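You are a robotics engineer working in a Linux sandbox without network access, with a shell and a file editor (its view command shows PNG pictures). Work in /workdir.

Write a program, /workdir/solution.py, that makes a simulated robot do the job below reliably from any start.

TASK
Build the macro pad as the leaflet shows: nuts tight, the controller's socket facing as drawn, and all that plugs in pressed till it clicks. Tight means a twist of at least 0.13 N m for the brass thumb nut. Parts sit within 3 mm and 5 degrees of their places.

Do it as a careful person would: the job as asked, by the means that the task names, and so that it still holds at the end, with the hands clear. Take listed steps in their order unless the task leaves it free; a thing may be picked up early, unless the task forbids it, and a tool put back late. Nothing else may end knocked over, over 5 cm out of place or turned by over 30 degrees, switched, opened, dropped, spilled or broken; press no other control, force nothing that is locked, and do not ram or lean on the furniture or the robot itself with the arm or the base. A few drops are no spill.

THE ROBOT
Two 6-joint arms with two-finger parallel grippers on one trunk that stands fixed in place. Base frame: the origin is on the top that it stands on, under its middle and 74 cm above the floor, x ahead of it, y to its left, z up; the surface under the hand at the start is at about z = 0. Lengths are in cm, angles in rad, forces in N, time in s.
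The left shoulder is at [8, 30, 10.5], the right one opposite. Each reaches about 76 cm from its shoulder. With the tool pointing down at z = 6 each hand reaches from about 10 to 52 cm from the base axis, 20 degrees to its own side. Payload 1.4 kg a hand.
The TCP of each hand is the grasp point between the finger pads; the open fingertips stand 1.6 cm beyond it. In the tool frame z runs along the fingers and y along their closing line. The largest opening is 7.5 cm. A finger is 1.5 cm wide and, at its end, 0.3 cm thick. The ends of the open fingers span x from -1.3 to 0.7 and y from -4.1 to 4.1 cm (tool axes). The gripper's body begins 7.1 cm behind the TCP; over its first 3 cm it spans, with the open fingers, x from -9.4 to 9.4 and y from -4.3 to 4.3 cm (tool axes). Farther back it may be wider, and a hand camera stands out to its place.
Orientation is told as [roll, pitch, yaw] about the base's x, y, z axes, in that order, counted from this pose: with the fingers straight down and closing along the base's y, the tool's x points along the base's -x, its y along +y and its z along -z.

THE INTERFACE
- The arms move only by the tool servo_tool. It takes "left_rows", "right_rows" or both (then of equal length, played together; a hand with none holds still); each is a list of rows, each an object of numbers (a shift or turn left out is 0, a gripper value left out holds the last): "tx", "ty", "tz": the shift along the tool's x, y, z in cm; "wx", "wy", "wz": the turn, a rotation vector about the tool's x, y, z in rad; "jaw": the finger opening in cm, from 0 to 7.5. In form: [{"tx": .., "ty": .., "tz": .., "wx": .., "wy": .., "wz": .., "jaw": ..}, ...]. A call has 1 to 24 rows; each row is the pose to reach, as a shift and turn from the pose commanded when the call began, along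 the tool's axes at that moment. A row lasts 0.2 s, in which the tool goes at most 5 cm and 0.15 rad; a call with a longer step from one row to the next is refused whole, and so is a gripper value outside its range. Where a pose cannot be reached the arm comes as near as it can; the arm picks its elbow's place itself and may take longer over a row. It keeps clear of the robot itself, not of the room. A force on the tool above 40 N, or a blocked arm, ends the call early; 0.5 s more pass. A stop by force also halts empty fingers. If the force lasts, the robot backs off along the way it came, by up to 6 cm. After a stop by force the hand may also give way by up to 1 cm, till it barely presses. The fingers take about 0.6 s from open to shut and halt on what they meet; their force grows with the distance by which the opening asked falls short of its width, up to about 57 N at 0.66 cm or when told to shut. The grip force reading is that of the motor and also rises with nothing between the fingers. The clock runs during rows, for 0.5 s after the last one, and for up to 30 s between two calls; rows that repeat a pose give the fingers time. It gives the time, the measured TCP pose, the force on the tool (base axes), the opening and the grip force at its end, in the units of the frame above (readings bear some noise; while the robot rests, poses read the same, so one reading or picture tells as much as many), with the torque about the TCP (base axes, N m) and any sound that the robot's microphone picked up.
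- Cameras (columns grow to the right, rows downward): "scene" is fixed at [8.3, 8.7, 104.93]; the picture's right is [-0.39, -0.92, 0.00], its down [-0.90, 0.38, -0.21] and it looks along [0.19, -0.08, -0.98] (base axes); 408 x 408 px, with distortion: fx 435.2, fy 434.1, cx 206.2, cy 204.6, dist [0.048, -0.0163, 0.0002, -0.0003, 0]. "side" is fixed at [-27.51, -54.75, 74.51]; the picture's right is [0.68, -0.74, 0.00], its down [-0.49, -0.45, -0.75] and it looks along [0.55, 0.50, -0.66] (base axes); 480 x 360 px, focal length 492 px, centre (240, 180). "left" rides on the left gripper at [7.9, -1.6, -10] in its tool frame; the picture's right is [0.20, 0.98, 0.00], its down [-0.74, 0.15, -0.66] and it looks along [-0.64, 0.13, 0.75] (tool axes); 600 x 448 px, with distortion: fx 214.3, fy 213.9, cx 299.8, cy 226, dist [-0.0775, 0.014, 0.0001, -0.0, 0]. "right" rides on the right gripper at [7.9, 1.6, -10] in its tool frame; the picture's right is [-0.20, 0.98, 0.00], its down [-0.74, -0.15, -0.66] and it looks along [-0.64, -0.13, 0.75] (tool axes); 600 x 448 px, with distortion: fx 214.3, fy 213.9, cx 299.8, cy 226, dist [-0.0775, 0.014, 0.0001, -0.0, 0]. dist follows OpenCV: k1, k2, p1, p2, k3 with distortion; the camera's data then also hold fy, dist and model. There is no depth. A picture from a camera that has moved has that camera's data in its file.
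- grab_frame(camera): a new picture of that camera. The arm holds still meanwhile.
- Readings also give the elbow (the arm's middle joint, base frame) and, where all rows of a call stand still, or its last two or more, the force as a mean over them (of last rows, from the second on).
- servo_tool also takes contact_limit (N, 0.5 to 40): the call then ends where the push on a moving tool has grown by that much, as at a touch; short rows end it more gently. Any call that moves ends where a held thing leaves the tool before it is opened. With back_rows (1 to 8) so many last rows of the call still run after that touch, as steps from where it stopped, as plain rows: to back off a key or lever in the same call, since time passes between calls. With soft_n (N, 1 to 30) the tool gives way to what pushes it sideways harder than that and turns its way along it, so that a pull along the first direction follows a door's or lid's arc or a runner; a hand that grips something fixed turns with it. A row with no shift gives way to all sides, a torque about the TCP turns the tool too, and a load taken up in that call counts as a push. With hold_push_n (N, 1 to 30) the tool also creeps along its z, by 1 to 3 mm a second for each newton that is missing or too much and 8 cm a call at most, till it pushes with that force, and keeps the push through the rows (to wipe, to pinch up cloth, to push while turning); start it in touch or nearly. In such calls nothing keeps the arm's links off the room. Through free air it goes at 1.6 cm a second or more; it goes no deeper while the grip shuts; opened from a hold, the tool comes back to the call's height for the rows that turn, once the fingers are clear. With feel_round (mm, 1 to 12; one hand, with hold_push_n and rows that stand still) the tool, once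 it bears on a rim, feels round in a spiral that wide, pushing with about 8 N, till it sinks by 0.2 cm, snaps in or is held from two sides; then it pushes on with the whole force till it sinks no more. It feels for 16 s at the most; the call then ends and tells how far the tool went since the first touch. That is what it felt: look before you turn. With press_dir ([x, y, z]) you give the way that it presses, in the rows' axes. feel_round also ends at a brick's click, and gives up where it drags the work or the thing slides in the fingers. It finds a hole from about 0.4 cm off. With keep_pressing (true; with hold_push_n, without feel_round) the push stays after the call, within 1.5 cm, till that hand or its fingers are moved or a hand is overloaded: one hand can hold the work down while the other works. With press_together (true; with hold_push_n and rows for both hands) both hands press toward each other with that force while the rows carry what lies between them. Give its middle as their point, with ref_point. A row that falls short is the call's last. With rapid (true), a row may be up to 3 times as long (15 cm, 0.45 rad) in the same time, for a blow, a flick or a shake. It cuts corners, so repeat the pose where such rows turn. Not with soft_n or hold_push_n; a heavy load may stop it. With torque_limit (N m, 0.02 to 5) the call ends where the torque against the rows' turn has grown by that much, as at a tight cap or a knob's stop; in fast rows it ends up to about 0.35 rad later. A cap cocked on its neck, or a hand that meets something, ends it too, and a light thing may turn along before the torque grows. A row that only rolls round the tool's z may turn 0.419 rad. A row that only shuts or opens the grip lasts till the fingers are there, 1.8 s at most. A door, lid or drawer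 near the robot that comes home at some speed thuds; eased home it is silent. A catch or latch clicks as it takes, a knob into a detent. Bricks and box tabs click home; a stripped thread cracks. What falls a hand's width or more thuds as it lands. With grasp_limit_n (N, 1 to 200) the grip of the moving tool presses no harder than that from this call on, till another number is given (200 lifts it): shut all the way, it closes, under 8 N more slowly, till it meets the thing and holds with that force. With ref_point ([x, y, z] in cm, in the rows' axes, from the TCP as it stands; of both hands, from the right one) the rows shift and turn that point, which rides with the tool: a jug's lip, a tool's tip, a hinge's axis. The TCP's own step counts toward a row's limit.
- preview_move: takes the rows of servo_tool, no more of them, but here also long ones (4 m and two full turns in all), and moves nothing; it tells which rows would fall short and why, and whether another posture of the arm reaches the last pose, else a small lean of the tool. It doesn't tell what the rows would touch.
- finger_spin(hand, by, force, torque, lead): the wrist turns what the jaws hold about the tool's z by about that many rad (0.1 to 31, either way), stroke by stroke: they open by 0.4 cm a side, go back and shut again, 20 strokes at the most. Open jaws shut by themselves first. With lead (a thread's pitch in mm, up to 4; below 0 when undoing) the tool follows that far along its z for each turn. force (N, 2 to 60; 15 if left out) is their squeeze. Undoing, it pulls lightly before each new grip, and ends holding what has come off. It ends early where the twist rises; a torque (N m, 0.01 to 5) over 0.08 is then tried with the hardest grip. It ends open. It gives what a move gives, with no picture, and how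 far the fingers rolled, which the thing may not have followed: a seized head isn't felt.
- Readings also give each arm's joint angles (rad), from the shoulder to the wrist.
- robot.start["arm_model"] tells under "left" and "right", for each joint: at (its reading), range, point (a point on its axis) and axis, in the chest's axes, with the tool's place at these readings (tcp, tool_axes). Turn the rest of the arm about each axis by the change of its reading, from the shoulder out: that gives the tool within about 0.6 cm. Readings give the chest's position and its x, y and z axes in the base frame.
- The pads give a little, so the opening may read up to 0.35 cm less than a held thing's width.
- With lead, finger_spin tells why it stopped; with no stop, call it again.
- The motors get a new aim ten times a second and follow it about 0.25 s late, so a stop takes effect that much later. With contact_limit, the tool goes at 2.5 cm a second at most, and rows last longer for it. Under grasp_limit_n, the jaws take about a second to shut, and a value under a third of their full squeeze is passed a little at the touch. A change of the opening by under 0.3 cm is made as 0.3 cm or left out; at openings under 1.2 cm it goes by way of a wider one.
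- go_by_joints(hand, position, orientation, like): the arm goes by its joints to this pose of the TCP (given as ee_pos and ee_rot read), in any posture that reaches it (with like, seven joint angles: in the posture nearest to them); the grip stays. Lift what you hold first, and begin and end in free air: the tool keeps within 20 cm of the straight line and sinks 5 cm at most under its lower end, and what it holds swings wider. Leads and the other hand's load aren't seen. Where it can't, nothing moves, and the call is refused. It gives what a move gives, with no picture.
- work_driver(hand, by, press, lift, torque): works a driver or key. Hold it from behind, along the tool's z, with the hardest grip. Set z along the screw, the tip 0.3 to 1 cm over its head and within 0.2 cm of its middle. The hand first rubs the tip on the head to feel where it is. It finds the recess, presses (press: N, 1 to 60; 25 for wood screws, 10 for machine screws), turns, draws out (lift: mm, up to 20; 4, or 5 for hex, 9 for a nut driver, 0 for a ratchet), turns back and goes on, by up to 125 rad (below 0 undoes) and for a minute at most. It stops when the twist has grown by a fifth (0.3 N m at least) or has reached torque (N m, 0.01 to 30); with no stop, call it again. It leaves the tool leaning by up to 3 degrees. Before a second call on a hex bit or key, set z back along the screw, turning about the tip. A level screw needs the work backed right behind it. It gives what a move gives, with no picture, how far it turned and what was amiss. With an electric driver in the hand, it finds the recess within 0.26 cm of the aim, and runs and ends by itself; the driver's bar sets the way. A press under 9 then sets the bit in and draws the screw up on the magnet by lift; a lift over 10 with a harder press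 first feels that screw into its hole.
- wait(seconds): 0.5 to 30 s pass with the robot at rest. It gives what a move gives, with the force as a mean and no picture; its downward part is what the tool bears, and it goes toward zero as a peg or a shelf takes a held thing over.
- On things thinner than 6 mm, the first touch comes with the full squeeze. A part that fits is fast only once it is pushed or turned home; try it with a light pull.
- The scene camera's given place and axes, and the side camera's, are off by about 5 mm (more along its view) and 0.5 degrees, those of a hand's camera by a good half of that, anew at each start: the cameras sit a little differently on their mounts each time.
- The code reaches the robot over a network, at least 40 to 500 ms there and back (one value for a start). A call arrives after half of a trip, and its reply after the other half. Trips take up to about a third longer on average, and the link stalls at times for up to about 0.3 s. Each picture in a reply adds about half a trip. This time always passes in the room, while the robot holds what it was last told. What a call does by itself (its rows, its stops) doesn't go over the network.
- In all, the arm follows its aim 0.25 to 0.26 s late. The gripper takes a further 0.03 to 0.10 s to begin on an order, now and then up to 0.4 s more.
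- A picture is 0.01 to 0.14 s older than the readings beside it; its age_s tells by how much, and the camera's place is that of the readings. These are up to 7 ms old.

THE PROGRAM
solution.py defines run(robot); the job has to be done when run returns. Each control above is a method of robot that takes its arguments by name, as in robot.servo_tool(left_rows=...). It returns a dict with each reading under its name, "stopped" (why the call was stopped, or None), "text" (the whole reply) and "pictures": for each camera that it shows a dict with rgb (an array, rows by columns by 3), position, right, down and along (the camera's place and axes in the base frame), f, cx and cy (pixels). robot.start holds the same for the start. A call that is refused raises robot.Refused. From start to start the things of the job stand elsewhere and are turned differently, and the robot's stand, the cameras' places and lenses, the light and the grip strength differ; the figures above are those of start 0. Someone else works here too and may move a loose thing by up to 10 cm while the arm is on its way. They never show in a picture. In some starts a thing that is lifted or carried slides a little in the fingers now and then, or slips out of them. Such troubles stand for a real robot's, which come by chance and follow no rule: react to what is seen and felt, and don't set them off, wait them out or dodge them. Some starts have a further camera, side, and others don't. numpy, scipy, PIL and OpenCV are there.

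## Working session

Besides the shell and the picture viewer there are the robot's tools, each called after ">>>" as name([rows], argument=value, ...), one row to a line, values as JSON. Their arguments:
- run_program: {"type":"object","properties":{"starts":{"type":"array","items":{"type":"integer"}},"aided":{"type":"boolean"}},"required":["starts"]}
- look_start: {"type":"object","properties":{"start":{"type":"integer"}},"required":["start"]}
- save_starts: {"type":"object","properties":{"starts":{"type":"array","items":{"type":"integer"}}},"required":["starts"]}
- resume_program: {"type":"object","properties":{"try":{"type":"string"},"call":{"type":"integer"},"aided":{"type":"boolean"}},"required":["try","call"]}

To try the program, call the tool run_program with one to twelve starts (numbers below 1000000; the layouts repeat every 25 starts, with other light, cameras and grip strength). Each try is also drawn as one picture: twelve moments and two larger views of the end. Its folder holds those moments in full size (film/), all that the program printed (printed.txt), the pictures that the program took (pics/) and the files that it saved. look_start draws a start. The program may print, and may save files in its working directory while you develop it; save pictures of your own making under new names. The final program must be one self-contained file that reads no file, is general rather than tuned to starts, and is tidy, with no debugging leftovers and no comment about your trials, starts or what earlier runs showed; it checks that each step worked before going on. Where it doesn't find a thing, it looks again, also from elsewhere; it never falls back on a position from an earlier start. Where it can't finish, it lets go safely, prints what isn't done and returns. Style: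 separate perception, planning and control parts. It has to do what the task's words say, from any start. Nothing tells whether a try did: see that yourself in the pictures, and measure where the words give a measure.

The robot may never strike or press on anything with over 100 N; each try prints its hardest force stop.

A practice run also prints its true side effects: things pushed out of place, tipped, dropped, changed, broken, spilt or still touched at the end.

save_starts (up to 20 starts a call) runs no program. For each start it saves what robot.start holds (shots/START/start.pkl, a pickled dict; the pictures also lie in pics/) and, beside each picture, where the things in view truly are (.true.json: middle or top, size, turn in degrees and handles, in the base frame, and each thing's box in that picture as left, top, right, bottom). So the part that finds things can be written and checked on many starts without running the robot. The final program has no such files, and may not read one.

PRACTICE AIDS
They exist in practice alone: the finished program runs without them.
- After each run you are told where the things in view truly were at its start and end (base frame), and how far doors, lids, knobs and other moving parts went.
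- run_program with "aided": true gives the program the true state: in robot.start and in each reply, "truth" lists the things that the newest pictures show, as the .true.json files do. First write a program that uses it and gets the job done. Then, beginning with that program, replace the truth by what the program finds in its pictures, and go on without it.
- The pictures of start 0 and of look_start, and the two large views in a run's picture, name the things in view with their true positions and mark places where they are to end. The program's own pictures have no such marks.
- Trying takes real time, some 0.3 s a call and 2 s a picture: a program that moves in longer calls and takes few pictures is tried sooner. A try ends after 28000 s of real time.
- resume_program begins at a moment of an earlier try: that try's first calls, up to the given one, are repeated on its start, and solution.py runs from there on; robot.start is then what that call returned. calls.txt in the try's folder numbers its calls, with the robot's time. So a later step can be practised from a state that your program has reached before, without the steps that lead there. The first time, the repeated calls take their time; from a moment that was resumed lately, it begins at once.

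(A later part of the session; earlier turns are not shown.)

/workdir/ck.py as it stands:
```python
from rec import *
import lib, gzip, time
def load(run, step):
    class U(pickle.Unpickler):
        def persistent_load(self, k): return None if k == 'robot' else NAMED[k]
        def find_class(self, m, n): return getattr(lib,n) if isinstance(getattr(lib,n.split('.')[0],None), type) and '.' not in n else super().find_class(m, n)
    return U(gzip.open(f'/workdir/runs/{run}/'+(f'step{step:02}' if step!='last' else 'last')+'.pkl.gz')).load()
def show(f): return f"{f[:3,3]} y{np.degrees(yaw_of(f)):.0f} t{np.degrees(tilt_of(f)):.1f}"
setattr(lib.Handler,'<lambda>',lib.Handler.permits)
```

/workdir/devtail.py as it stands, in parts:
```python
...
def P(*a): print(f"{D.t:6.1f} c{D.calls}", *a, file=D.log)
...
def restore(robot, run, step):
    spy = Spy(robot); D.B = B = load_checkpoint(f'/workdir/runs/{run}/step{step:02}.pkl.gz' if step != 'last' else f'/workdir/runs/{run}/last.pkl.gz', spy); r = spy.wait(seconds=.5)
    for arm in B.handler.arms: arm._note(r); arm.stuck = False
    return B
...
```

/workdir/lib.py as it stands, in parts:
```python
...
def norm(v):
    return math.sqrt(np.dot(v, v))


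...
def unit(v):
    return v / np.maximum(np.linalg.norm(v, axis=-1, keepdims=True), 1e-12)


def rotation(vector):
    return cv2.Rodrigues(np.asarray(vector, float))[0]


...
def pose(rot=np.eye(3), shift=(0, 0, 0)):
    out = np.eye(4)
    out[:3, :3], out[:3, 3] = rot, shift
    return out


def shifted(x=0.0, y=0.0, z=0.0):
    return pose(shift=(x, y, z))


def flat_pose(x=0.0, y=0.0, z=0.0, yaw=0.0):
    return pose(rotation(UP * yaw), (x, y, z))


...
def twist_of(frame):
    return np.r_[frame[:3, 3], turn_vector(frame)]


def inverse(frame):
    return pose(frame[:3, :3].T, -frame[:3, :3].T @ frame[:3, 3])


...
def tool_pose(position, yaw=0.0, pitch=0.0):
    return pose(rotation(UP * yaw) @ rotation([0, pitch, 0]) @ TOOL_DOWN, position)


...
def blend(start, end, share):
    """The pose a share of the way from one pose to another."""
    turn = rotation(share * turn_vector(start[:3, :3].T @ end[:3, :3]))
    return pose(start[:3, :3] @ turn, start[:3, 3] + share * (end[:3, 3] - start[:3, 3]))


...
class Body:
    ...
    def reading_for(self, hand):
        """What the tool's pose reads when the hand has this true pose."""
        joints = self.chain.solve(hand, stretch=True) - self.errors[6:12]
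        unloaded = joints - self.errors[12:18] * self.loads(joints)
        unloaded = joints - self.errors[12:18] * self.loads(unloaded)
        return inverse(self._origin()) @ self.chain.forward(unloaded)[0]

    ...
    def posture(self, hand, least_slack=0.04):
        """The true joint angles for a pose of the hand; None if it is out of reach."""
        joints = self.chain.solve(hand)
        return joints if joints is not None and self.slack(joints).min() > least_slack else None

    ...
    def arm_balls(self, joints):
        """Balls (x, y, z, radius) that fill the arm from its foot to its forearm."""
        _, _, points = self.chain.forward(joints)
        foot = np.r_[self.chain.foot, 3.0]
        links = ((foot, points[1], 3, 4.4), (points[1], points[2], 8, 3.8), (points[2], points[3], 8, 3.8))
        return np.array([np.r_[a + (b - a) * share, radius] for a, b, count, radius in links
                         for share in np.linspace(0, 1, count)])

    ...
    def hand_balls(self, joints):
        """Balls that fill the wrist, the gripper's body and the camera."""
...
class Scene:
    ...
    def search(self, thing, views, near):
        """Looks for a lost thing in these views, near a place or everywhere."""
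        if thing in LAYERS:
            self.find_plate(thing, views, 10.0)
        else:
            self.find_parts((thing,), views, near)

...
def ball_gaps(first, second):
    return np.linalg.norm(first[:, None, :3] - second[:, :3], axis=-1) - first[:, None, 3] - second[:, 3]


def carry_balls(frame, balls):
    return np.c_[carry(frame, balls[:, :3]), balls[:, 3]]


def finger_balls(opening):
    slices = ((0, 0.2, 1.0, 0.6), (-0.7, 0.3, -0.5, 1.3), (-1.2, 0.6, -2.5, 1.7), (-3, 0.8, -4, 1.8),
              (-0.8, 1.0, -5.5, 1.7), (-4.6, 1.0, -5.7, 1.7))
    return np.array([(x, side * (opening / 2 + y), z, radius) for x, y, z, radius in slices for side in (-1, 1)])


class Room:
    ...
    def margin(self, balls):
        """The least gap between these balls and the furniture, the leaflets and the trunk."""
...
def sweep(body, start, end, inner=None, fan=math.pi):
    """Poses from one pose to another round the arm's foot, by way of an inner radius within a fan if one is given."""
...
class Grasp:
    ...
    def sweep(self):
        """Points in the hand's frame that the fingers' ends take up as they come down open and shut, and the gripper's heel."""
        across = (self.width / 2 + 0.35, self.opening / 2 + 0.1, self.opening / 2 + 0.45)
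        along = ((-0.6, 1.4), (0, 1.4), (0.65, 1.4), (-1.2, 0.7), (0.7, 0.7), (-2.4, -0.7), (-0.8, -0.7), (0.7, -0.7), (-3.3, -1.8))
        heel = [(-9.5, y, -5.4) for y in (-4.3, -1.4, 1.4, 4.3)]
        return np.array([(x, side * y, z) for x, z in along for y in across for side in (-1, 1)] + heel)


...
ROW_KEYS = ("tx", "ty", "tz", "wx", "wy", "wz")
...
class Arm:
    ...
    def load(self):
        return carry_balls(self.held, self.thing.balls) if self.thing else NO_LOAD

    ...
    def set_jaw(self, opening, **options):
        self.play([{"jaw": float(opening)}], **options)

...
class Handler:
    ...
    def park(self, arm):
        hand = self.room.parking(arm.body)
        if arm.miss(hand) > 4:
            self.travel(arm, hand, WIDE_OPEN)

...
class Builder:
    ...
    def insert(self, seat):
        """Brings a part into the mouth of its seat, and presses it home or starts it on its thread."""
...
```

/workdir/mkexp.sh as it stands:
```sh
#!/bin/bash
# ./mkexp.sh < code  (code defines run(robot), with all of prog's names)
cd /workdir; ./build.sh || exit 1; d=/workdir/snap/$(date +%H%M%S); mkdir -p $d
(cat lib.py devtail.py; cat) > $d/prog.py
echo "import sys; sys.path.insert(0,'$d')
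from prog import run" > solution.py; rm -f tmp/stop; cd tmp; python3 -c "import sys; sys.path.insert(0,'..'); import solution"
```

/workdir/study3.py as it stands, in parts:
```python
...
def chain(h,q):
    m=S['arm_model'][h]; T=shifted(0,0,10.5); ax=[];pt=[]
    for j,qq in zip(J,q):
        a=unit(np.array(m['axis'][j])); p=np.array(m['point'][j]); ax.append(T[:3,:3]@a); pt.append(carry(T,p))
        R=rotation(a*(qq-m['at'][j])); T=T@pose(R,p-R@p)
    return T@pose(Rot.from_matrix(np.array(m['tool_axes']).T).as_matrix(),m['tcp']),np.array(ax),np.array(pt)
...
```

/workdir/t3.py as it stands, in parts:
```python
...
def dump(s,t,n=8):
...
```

```bash
cd /workdir; sed 's/right hand would fall short//; s/the arm would meet the robot.s //; s/ and 0.*//' runs/054*/log.txt | cut -c1-150 | head -48
```

```text
  65.0 c3   permits False right cost 1.8 yaw -90 lean [ 0.   -0.42] z 2.0 : row 14, 15, 16, 17 (row 14: body; short by 1.2 cm
  65.0 c4   permits False right cost 2.2 yaw -90 lean [ 0.   -0.61] z 1.9 : row 14, 15, 16, 17 (row 14: body; short by 0.9 cm
  65.0 c5   permits False right cost 2.6 yaw -75 lean [ 0.25 -0.15] z 2.1 : row 15, 16 (row 15: body; short by 0.3 cm
  65.0 c6   permits False right cost 3.0 yaw -75 lean [ 0.16 -0.59] z 1.9 : row 14, 15, 16 (row 14: body; short by 2.2 cm
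  65.0 c7   permits False right cost 3.0 yaw -75 lean [ 0.05 -0.2 ] z 1.9 : row 13, 14, 15, 16 (row 13: body; short by 0.6 cm
  65.0 c8   permits False right cost 3.1 yaw -90 lean [ 0.  -0.2] z 1.9 : row 15, 16, 17 (row 15: body; short by 2.1 cm
  65.0 c9   permits False right cost 3.2 yaw -105 lean [-0.11 -0.41] z 2.0 : row 15, 16, 17, 18 (row 15: body; short by 1.4 cm
  65.0 c10   permits False right cost 3.2 yaw -60 lean [ 0.39 -0.27] z 2.2 : row 15 (row 15: body; short by 0.6 cm
  65.0 c11   permits False right cost 3.2 yaw -75 lean [ 0.31 -0.36] z 2.2 : row 15, 16 (row 15: body; short by 0.3 cm
  65.0 c12   permits False right cost 3.2 yaw -90 lean [ 0.2  -0.43] z 2.2 : row 15, 16, 17 (row 15: body; short by 2.0 cm
  65.0 c13   permits False right cost 3.3 yaw -60 lean [ 0.28 -0.08] z 2.1 : row 15 (row 15: body; short by 1.1 cm
  65.0 c14   permits False right cost 3.3 yaw -75 lean [ 0.11 -0.41] z 2.0 : row 13, 14, 15, 16 (row 13: body; short by 0.6 cm
  65.0 c15   permits True right cost 3.4 yaw -60 lean [ 0.42 -0.  ] z 2.3 
  65.0 c16   permits True right cost 3.4 yaw -75 lean [ 0.41 -0.11] z 2.3 
  65.0 c16 take knob [ 11.55 -35.26   0.  ] y-4 t0.0 right cost 3.4 yaw -60 at [ 0.61 -0.01  2.34] pitch 23 fit=False touch=False
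  72.3 c18   confirm [-0.05 -0.11  0.    0.    0.   -0.  ] true ? ['ob 0.94']
  76.0 c23    ! ["right hand out of reach, approached as far as the arm can: row 2 (row 2: body; short by 0.4 cm
  76.7 c24    ! ["right hand out of reach, approached as far as the arm can: row 1 (row 1: body; short by 0.4 cm
  77.5 c25    ! ["right hand out of reach, approached as far as the arm can: row 1 (row 1: body; short by 0.8 cm
  78.3 c26    ! ["right hand out of reach, approached as far as the arm can: row 1 (row 1: body; short by 0.8 cm
  78.3 c26 TROUBLE something beside the knob is in the fingers' way ['attempt', 'bring_out', 'put_aside', 'take', 'close_on']
  78.3 c26    fingers [ 12.42 -35.46   3.1 ] y112 t157.3 w2.92 gf0.1 F[0.1, -0.5, 0.5]
  79.9 c28    ! ["right hand out of reach, approached as far as the arm can: row 1 (row 1: body; short by 0.9 cm
  80.7 c29    ! ["right hand out of reach, approached as far as the arm can: row 1 (row 1: body; short by 2.5 cm
  81.4 c30    ! ["right hand out of reach, approached as far as the arm can: row 1 (row 1: body; short by 3.3 cm
  81.4 c32   permits False right cost 3.2 yaw -90 lean [ 0.2  -0.21] z 2.1 : row 1, 2, 7, 8, 9 (row 1: body; short by 5.4 cm
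  81.4 c33   permits False right cost 3.3 yaw -105 lean [ 0.08 -0.47] z 2.2 : row 1, 2, 3, 4, 5, 6, 7, 8, 9, 10, 11 (row 1: body; short by 5.4 cm
  81.4 c34   permits False right cost 3.4 yaw -105 lean [-0.16 -0.59] z 1.9 : row 1, 2, 3, 4, 5, 6, 7, 8, 9, 10, 11 (row 1: body; short by 5.4 cm
  81.4 c35   permits True right cost 3.4 yaw 0 lean [ 0.22 -0.37] z 2.3 
  81.4 c36   permits False right cost 3.5 yaw -90 lean [ 0.37 -0.22] z 2.3 : row 1, 2, 3, 4, 5, 6, 8, 9 (row 1: body; short by 5.4 cm
  81.4 c37   permits False right cost 3.7 yaw 15 lean [ 0.25 -0.14] z 2.1 : row 1, 13, 14, 15 (row 1: body; short by 5.4 cm
  81.4 c38   permits True right cost 3.8 yaw 15 lean [ 0.3 -0.3] z 2.3 
  81.4 c38 take knob [ 11.5  -35.37   0.  ] y-2 t0.0 right cost 3.4 yaw 0 at [ 0.31 -0.52  2.34] pitch 23 fit=False touch=False
  84.4 c39    ! ["right hand out of reach, approached as far as the arm can: row 1 (row 1: body; short by 2.6 cm
  85.2 c40    ! ["right hand out of reach, approached as far as the arm can: row 1 (row 1: body; short by 2.7 cm
  86.0 c41    ! ["right hand out of reach, approached as far as the arm can: row 1 (row 1: body; short by 2.8 cm
  86.8 c42    ! ["right hand out of reach, approached as far as the arm can: row 1 (row 1: body; short by 2.7 cm
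  87.6 c43    ! ["right hand out of reach, approached as far as the arm can: row 1 (row 1: body; short by 2.6 cm
  88.4 c44    ! ["right hand out of reach, approached as far as the arm can: row 1 (row 1: body; short by 2.7 cm
  89.1 c45    ! ["right hand out of reach, approached as far as the arm can: row 1 (row 1: body; short by 2.8 cm
  89.9 c46    ! ["right hand out of reach, approached as far as the arm can: row 1 (row 1: body; short by 2.7 cm
  90.7 c47    ! ["right hand out of reach, approached as far as the arm can: row 1 (row 1: body; short by 2.8 cm
  90.7 c47 TROUBLE the arm did not get there ['attempt', 'bring_out', 'put_aside', 'take', 'follow']
  90.7 c48   permits False right cost 3.8 yaw -105 lean [ 0.03 -0.66] z 2.1 : row 1, 2, 3, 4, 5, 6, 7, 8, 9, 10, 11 (row 1: body; short by 5.4 cm
  90.7 c49   permits False right cost 3.9 yaw -90 lean [ 0.2  -0.63] z 2.1 : row 1, 2, 3, 4, 5, 6, 7, 8, 9 (row 1: body; short by 5.4 cm
  90.7 c50   permits True right cost 3.9 yaw 30 lean [0.47 0.04] z 2.2 
  90.7 c51   permits False right cost 3.9 yaw -75 lean [ 0.36 -0.55] z 2.1 : row 1, 2, 3, 4, 5, 6, 7, 8, 9 (row 1: body; short by 5.4 cm
  90.7 c52   permits False right cost 4.0 yaw -105 lean [ 0.3 -0.3] z 2.3 : row 1, 2, 3, 4, 5, 6, 7, 8, 9, 10, 11 (row 1: body; short by 5.4 cm
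```

```bash
cd /workdir; grep -c SWING runs/054*/log.txt; cat > tmp/exp10.py <<'E'
def run(robot):
  try:
    B = restore(robot, '046_start4', 1); H = B.handler; rng = np.random.default_rng(1); out = []
    for arm, n in ((H.right, 420), (H.left, 150)):
        body = arm.body; H.park(arm.other); H.park(arm); arm.set_jaw(3.0); k = 0
        while k < n:
            bearing = rng.uniform(-1.4, 1.4); z = rng.choice([2.0, 2.0, 4.5, 7, 9]); turn = rng.uniform(-1.9, 1.9); pitch = rng.uniform(-0.2, 0.7); roll = rng.uniform(-.35, .35) * (rng.random() < .5)
            e = np.array([math.cos(bearing), math.sin(bearing)])
            def at(r): return flat_pose(*(body.chain.foot + r * e), z, bearing + turn) @ pose(rotation([roll, 0, 0])) @ tool_pose([0, 0, 0], 0, pitch)
            rs = [20, 17, 14, 11, 8, 5]
            ok = [r for r in np.arange(20, 4.9, -1) if body.posture(at(r), 0.03) is not None]
            if not ok or ok[0] != 20 or ok[-1] > 11 or len(ok) != 21 - ok[-1]: continue
            rs = list(np.linspace(20, ok[-1], 7)); k += 1
            hs = [at(r) for r in rs]
            way = sweep(body, arm.hand, shifted(z=11 - z) @ hs[0]); way = way[::-math.ceil(len(way) / 8) or 1][::-1]
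            gaps = np.array([twist_of(inverse(arm.reading) @ body.reading_for(hand)) for hand in [*way, *hs]])
            for last, t in zip(gaps[:, 3:], gaps[1:, 3:]):
                if norm(t - last) > math.pi: t -= 2 * math.pi * unit(t)
            try: text = robot.preview_move(**{arm.side + '_rows': [dict(zip(ROW_KEYS, g)) for g in gaps.tolist()]})['text']
            except robot.Refused as e: continue
            out.append(dict(side=arm.side, bearing=bearing, z=z, turn=turn, pitch=pitch, roll=roll, rs=rs, hs=hs, n=len(way), text=text))
    pickle.dump(out, open('self.pkl', 'wb')); P(len(out))
  except BaseException: P('EXCEPTION', traceback.format_exc()[-1200:])
E
./mkexp.sh < tmp/exp10.py
```

```text
0
```

>>> resume_program(try="046_start4", call=34)

```text
start 4: the program ran to its end; ended at 125 s after 574 calls; force stops 0; side effects: none; picture: runs/055_start4/film.png
truly, at the start (base frame, cm): macro pad base middle [24.2, -38.0, 1.6], turned -90.0 degrees; cork sheet middle [38.3, -38.7, 1.3], turned -87.0 degrees; green circuit board middle [26.6, -66.8, 2.3], turned -19.0 degrees; white spacer middle [39.6, -61.5, 1.3], turned -90.0 degrees; macro pad switch plate middle [23.9, -14.7, 1.4], turned -87.0 degrees; orange top frame middle [37.2, -15.1, 1.4], turned -80.0 degrees; brass thumb nut middle [31.6, -41.9, 0.7], turned -157.0 degrees; brass thumb nut middle [44.9, -15.4, 0.7], turned -163.0 degrees; blue controller board middle [33.2, -54.4, 0.6], turned -173.0 degrees; small display middle [45.6, -55.7, 0.5], turned 35.0 degrees; red key switch middle [17.0, -40.1, 0.8], turned -153.0 degrees; yellow key switch middle [12.0, -56.3, 0.8], turned 144.0 degrees; green key switch middle [13.6, -48.8, 0.8], turned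 -49.0 degrees; blue key switch middle [31.0, -30.1, 0.8], turned 64.0 degrees; red keycap middle [10.5, -20.4, 0.6], turned 30.0 degrees; green keycap middle [15.9, -5.5, 0.6], turned -137.0 degrees
truly, at the end (base frame, cm): macro pad base middle [24.2, -38.0, 1.6], turned -90.0 degrees; cork sheet middle [38.3, -38.7, 1.3], turned -87.0 degrees; green circuit board middle [26.6, -66.8, 2.3], turned -19.0 degrees; white spacer middle [39.6, -61.5, 1.3], turned -90.0 degrees; macro pad switch plate middle [23.9, -14.7, 1.4], turned -87.0 degrees; orange top frame middle [37.2, -15.1, 1.4], turned -80.0 degrees; brass thumb nut middle [31.6, -41.9, 0.7], turned -157.0 degrees; brass thumb nut middle [44.9, -15.4, 0.7], turned -163.0 degrees; blue controller board middle [33.2, -54.4, 0.6], turned -173.0 degrees; small display middle [45.6, -55.7, 0.5], turned 35.0 degrees; red key switch middle [17.0, -40.1, 0.8], turned -153.0 degrees; yellow key switch middle [12.0, -56.3, 0.8], turned 144.0 degrees; green key switch middle [13.6, -48.8, 0.8], turned -49.0 degrees; blue key switch middle [31.0, -30.1, 0.8], turned 64.0 degrees; red keycap middle [10.5, -20.4, 0.6], turned 30.0 degrees; green keycap middle [15.9, -5.5, 0.6], turned -137.0 degrees
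```

```bash
cd /workdir; cut -c1-200 runs/055*/log.txt; python3 - <<'E'
import pickle
o=pickle.load(open('/workdir/runs/055_start4/self.pkl','rb'))
for x in o[:8]: print(x['n'],round(x['rs'][-1]),x['text'][:190])
E
```

```text
 110.7 c4 570
7 5 right hand would fall short: row 13, 14 (row 13: the arm would meet the robot's body; short by 1.1 cm and 0.0 rad; no clear posture reaches the last pose from here)
5 5 right hand would fall short: row 12 (row 12: the arm would meet the robot's body; short by 2.5 cm and 0.0 rad; no clear posture reaches the last pose from here)
8 6 right hand would fall short: row 14, 15 (row 14: the arm would meet the robot's body; short by 0.7 cm and 0.0 rad; no clear posture reaches the last pose from here)
6 5 right hand would fall short: row 11, 12, 13 (row 11: the arm would meet the robot's body; short by 1.4 cm and 0.0 rad; no clear posture reaches the last pose from here)
7 5 right hand would fall short: row 13, 14 (row 13: the arm would meet the robot's body; short by 2.1 cm and 0.0 rad; no clear posture reaches the last pose from here)
6 8 right hand would fall short: row 13 (row 13: the arm would meet the robot's body; short by 1.8 cm and 0.0 rad; no clear posture reaches the last pose from here)
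8 5 right hand would fall short: row 13, 14, 15 (row 13: the arm would meet the robot's body; short by 2.0 cm and 0.0 rad; no clear posture reaches the last pose from here)
7 5 right hand would fall short: row 7, 12, 13, 14 (row 7: joint 4 at its end (1 is at the shoulder); short by 2.4 cm and 0.175 rad; no clear posture reaches the last pose from here)
```

```bash
cd /workdir; cat > tmp/sc.py <<'E'
import sys,re; sys.path.insert(0,'/workdir')
from ck import *
B=load('046_start4',1); H=B.handler
o=pickle.load(open('/workdir/runs/055_start4/self.pkl','rb'))
pts=[];free=[]
for x in o:
    body=(H.right if x['side']=='right' else H.left).body
    m=re.search(r"\(row (\d+): (.*?); short by ([\d.]+) cm",x['text'])
    if not m: free.append((body,x['hs'][-1],x)); continue
    k=int(m[1])-x['n']-1
    if k<1 or 'body' not in m[2]: continue
    s=float(m[3]); step=x['rs'][k-1]-x['rs'][k]
    if s>step+0.3: continue
    pts.append((body,blend(x['hs'][k],x['hs'][k-1],s/step),x,x['rs'][k]+s))
print(len(pts),len(free))
if __name__=='__main__':
    rows=[]
    for body,h,x,r in pts:
        j=body.posture(h,0); L=body.arm_balls(j); G=body.hand_balls(j)
        mv=np.vstack([G[:-2],carry_balls(h,finger_balls(3.0))]); g=ball_gaps(mv,L[:10]); a,b=np.unravel_index(g.argmin(),g.shape)
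        rows.append((x['side']=='right',x['z'],x['turn'],x['pitch'],x['roll'],r,g.min(),a,b,H.room.margin(np.vstack([mv,L[11:]]))))
    R=np.array(rows)
    for s in (1,0):
      for lo in np.arange(-1.9,1.9,0.475):
        k=(R[:,0]==s)&(R[:,2]>=lo)&(R[:,2]<lo+.475)
        if k.any(): print(s,round(lo+.24,1),k.sum(),'r',np.percentile(R[k,5],[0,50,100]),'gap',np.percentile(R[k,6],[0,10,50,90,100]),collections.Counter((int(a),int(b)) for a,b in R[k][:,7:9]).most_common(3))
    print(H.right.body.mount[:3,3],H.left.body.mount[:3,3])
E
python3 tmp/sc.py
```

```text
495 3
1 -1.7 47 r [ 7.9  10.97 15.7 ] gap [-0.47 -0.26  0.56  2.82  5.29] [((6, 2), 23), ((22, 2), 9), ((24, 2), 5)]
1 -1.2 49 r [ 7.3 10.3 15.5] gap [0.09 0.24 0.79 3.15 6.72] [((6, 2), 16), ((24, 2), 14), ((20, 2), 13)]
1 -0.7 50 r [ 7.4   9.25 13.7 ] gap [-0.4   0.12  0.76  2.62  3.74] [((24, 2), 16), ((11, 4), 7), ((6, 2), 7)]
1 -0.2 46 r [ 7.  11.1 17.9] gap [-0.72 -0.35  0.11  0.84  1.84] [((11, 4), 14), ((11, 5), 12), ((11, 2), 11)]
1 0.2 33 r [ 9.1 13.2 18.9] gap [-0.76 -0.4   0.37  1.01  1.79] [((11, 4), 14), ((11, 5), 9), ((11, 2), 6)]
1 0.7 36 r [ 8.4 12.5 19.6] gap [-0.6  -0.42  0.29  0.94  1.32] [((11, 4), 13), ((11, 5), 12), ((11, 2), 7)]
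1 1.2 45 r [ 8.2  10.2  18.63] gap [-1.02 -0.49  0.44  2.44  7.41] [((8, 2), 11), ((21, 2), 10), ((25, 2), 6)]
1 1.7 53 r [ 8.3 10.5 14.5] gap [-0.81 -0.71 -0.1   2.6   3.62] [((8, 2), 26), ((25, 2), 9), ((21, 2), 7)]
0 -1.7 23 r [ 8.7 11.1 19.2] gap [-1.97 -0.74  0.54  1.34  8.85] [((6, 2), 11), ((22, 2), 5), ((3, 2), 4)]
0 -1.2 15 r [ 8.6 11.4 13.6] gap [-0.55 -0.37  0.96  3.1   4.48] [((11, 5), 5), ((6, 2), 4), ((20, 2), 2)]
0 -0.7 20 r [ 6.9 11.8 16.9] gap [-0.8  -0.03  0.93  1.68  1.86] [((11, 4), 8), ((11, 5), 5), ((11, 2), 3)]
0 -0.2 12 r [ 9.4 14.9 17.7] gap [-0.32 -0.19  0.63  1.04  1.25] [((11, 2), 5), ((11, 4), 4), ((11, 5), 2)]
0 0.2 14 r [ 6.2 10.9 16.6] gap [-1.75 -1.18  0.06  1.25  2.33] [((11, 4), 4), ((11, 5), 4), ((11, 6), 3)]
0 0.7 12 r [ 7.5   9.25 12.3 ] gap [-0.82 -0.16  0.4   1.18  3.18] [((19, 2), 2), ((11, 4), 2), ((21, 2), 2)]
0 1.2 24 r [ 7.2   9.78 13.8 ] gap [-1.4   0.01  0.85  2.89  4.8 ] [((21, 2), 7), ((25, 2), 6), ((8, 2), 5)]
0 1.7 16 r [ 8.9 11.6 13.8] gap [-1.11 -0.16  0.57  3.1   3.87] [((8, 2), 10), ((21, 2), 3), ((23, 2), 2)]
[  7.99   1.84 -10.33] [  8.08  -1.66 -10.22]
```

```bash
cd /workdir && ls && wc -l src/* && cat build.sh mkdev.sh mkexp.sh && ls runs | tail -20
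```

```text
__pycache__
build.sh
ck.py
col.py
dev.py
devtail.py
ed.py
fing.py
harness.py
leaf.py
lg.sh
lib.py
mkdev.sh
mkexp.sh
pics
prep.py
rec.py
runs
shots
show.py
snap
solution.py
src
src_old4
src_old5
src_old6
st.py
start0
study1.py
study2.py
study3.py
t.py
t2.py
t2b.py
t3.py
t4.py
t5.py
t6.py
tab.py
tmp
toff.py
toff2.py
tpa.py
tparts.py
tpb.py
tpc.py
tplan.py
v
vw.py
    12 src/00_head.py
   106 src/10_geometry.py
   173 src/20_kinematics.py
   205 src/25_kit.py
   256 src/30_view.py
   199 src/32_plates.py
   161 src/33_parts.py
   131 src/34_atlas.py
   254 src/40_scene.py
   200 src/50_room.py
   436 src/55_grasps.py
   165 src/60_arm.py
   281 src/65_handler.py
   317 src/70_job.py
  2896 total
#!/bin/bash
cd /workdir; cat src/*.py > lib.py; python3 -c "import lib"
#!/bin/bash
# ./mkdev.sh "limit=600, stop_on_trouble=True"
cd /workdir; ./build.sh || exit 1; d=/workdir/snap/$(date +%H%M%S); mkdir -p $d
(cat lib.py; sed "s|^#OPTIONS|OPT.update($1)|" devtail.py) > $d/prog.py
echo "import sys; sys.path.insert(0,'$d')
from prog import run" > solution.py; rm -f tmp/stop tmp/fails; cd tmp; python3 -c "import sys; sys.path.insert(0,'..'); import solution"
#!/bin/bash
# ./mkexp.sh < code  (code defines run(robot), with all of prog's names)
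cd /workdir; ./build.sh || exit 1; d=/workdir/snap/$(date +%H%M%S); mkdir -p $d
(cat lib.py devtail.py; cat) > $d/prog.py
echo "import sys; sys.path.insert(0,'$d')
from prog import run" > solution.py; rm -f tmp/stop; cd tmp; python3 -c "import sys; sys.path.insert(0,'..'); import solution"
046_start12
046_start13
046_start2
046_start21
046_start23
046_start3
046_start4
046_start5
046_start7
046_start8
046_start9
047_start4
048_start4
049_start4
050_start4
051_start3
052_start4
053_start4
054_start4
055_start4
```

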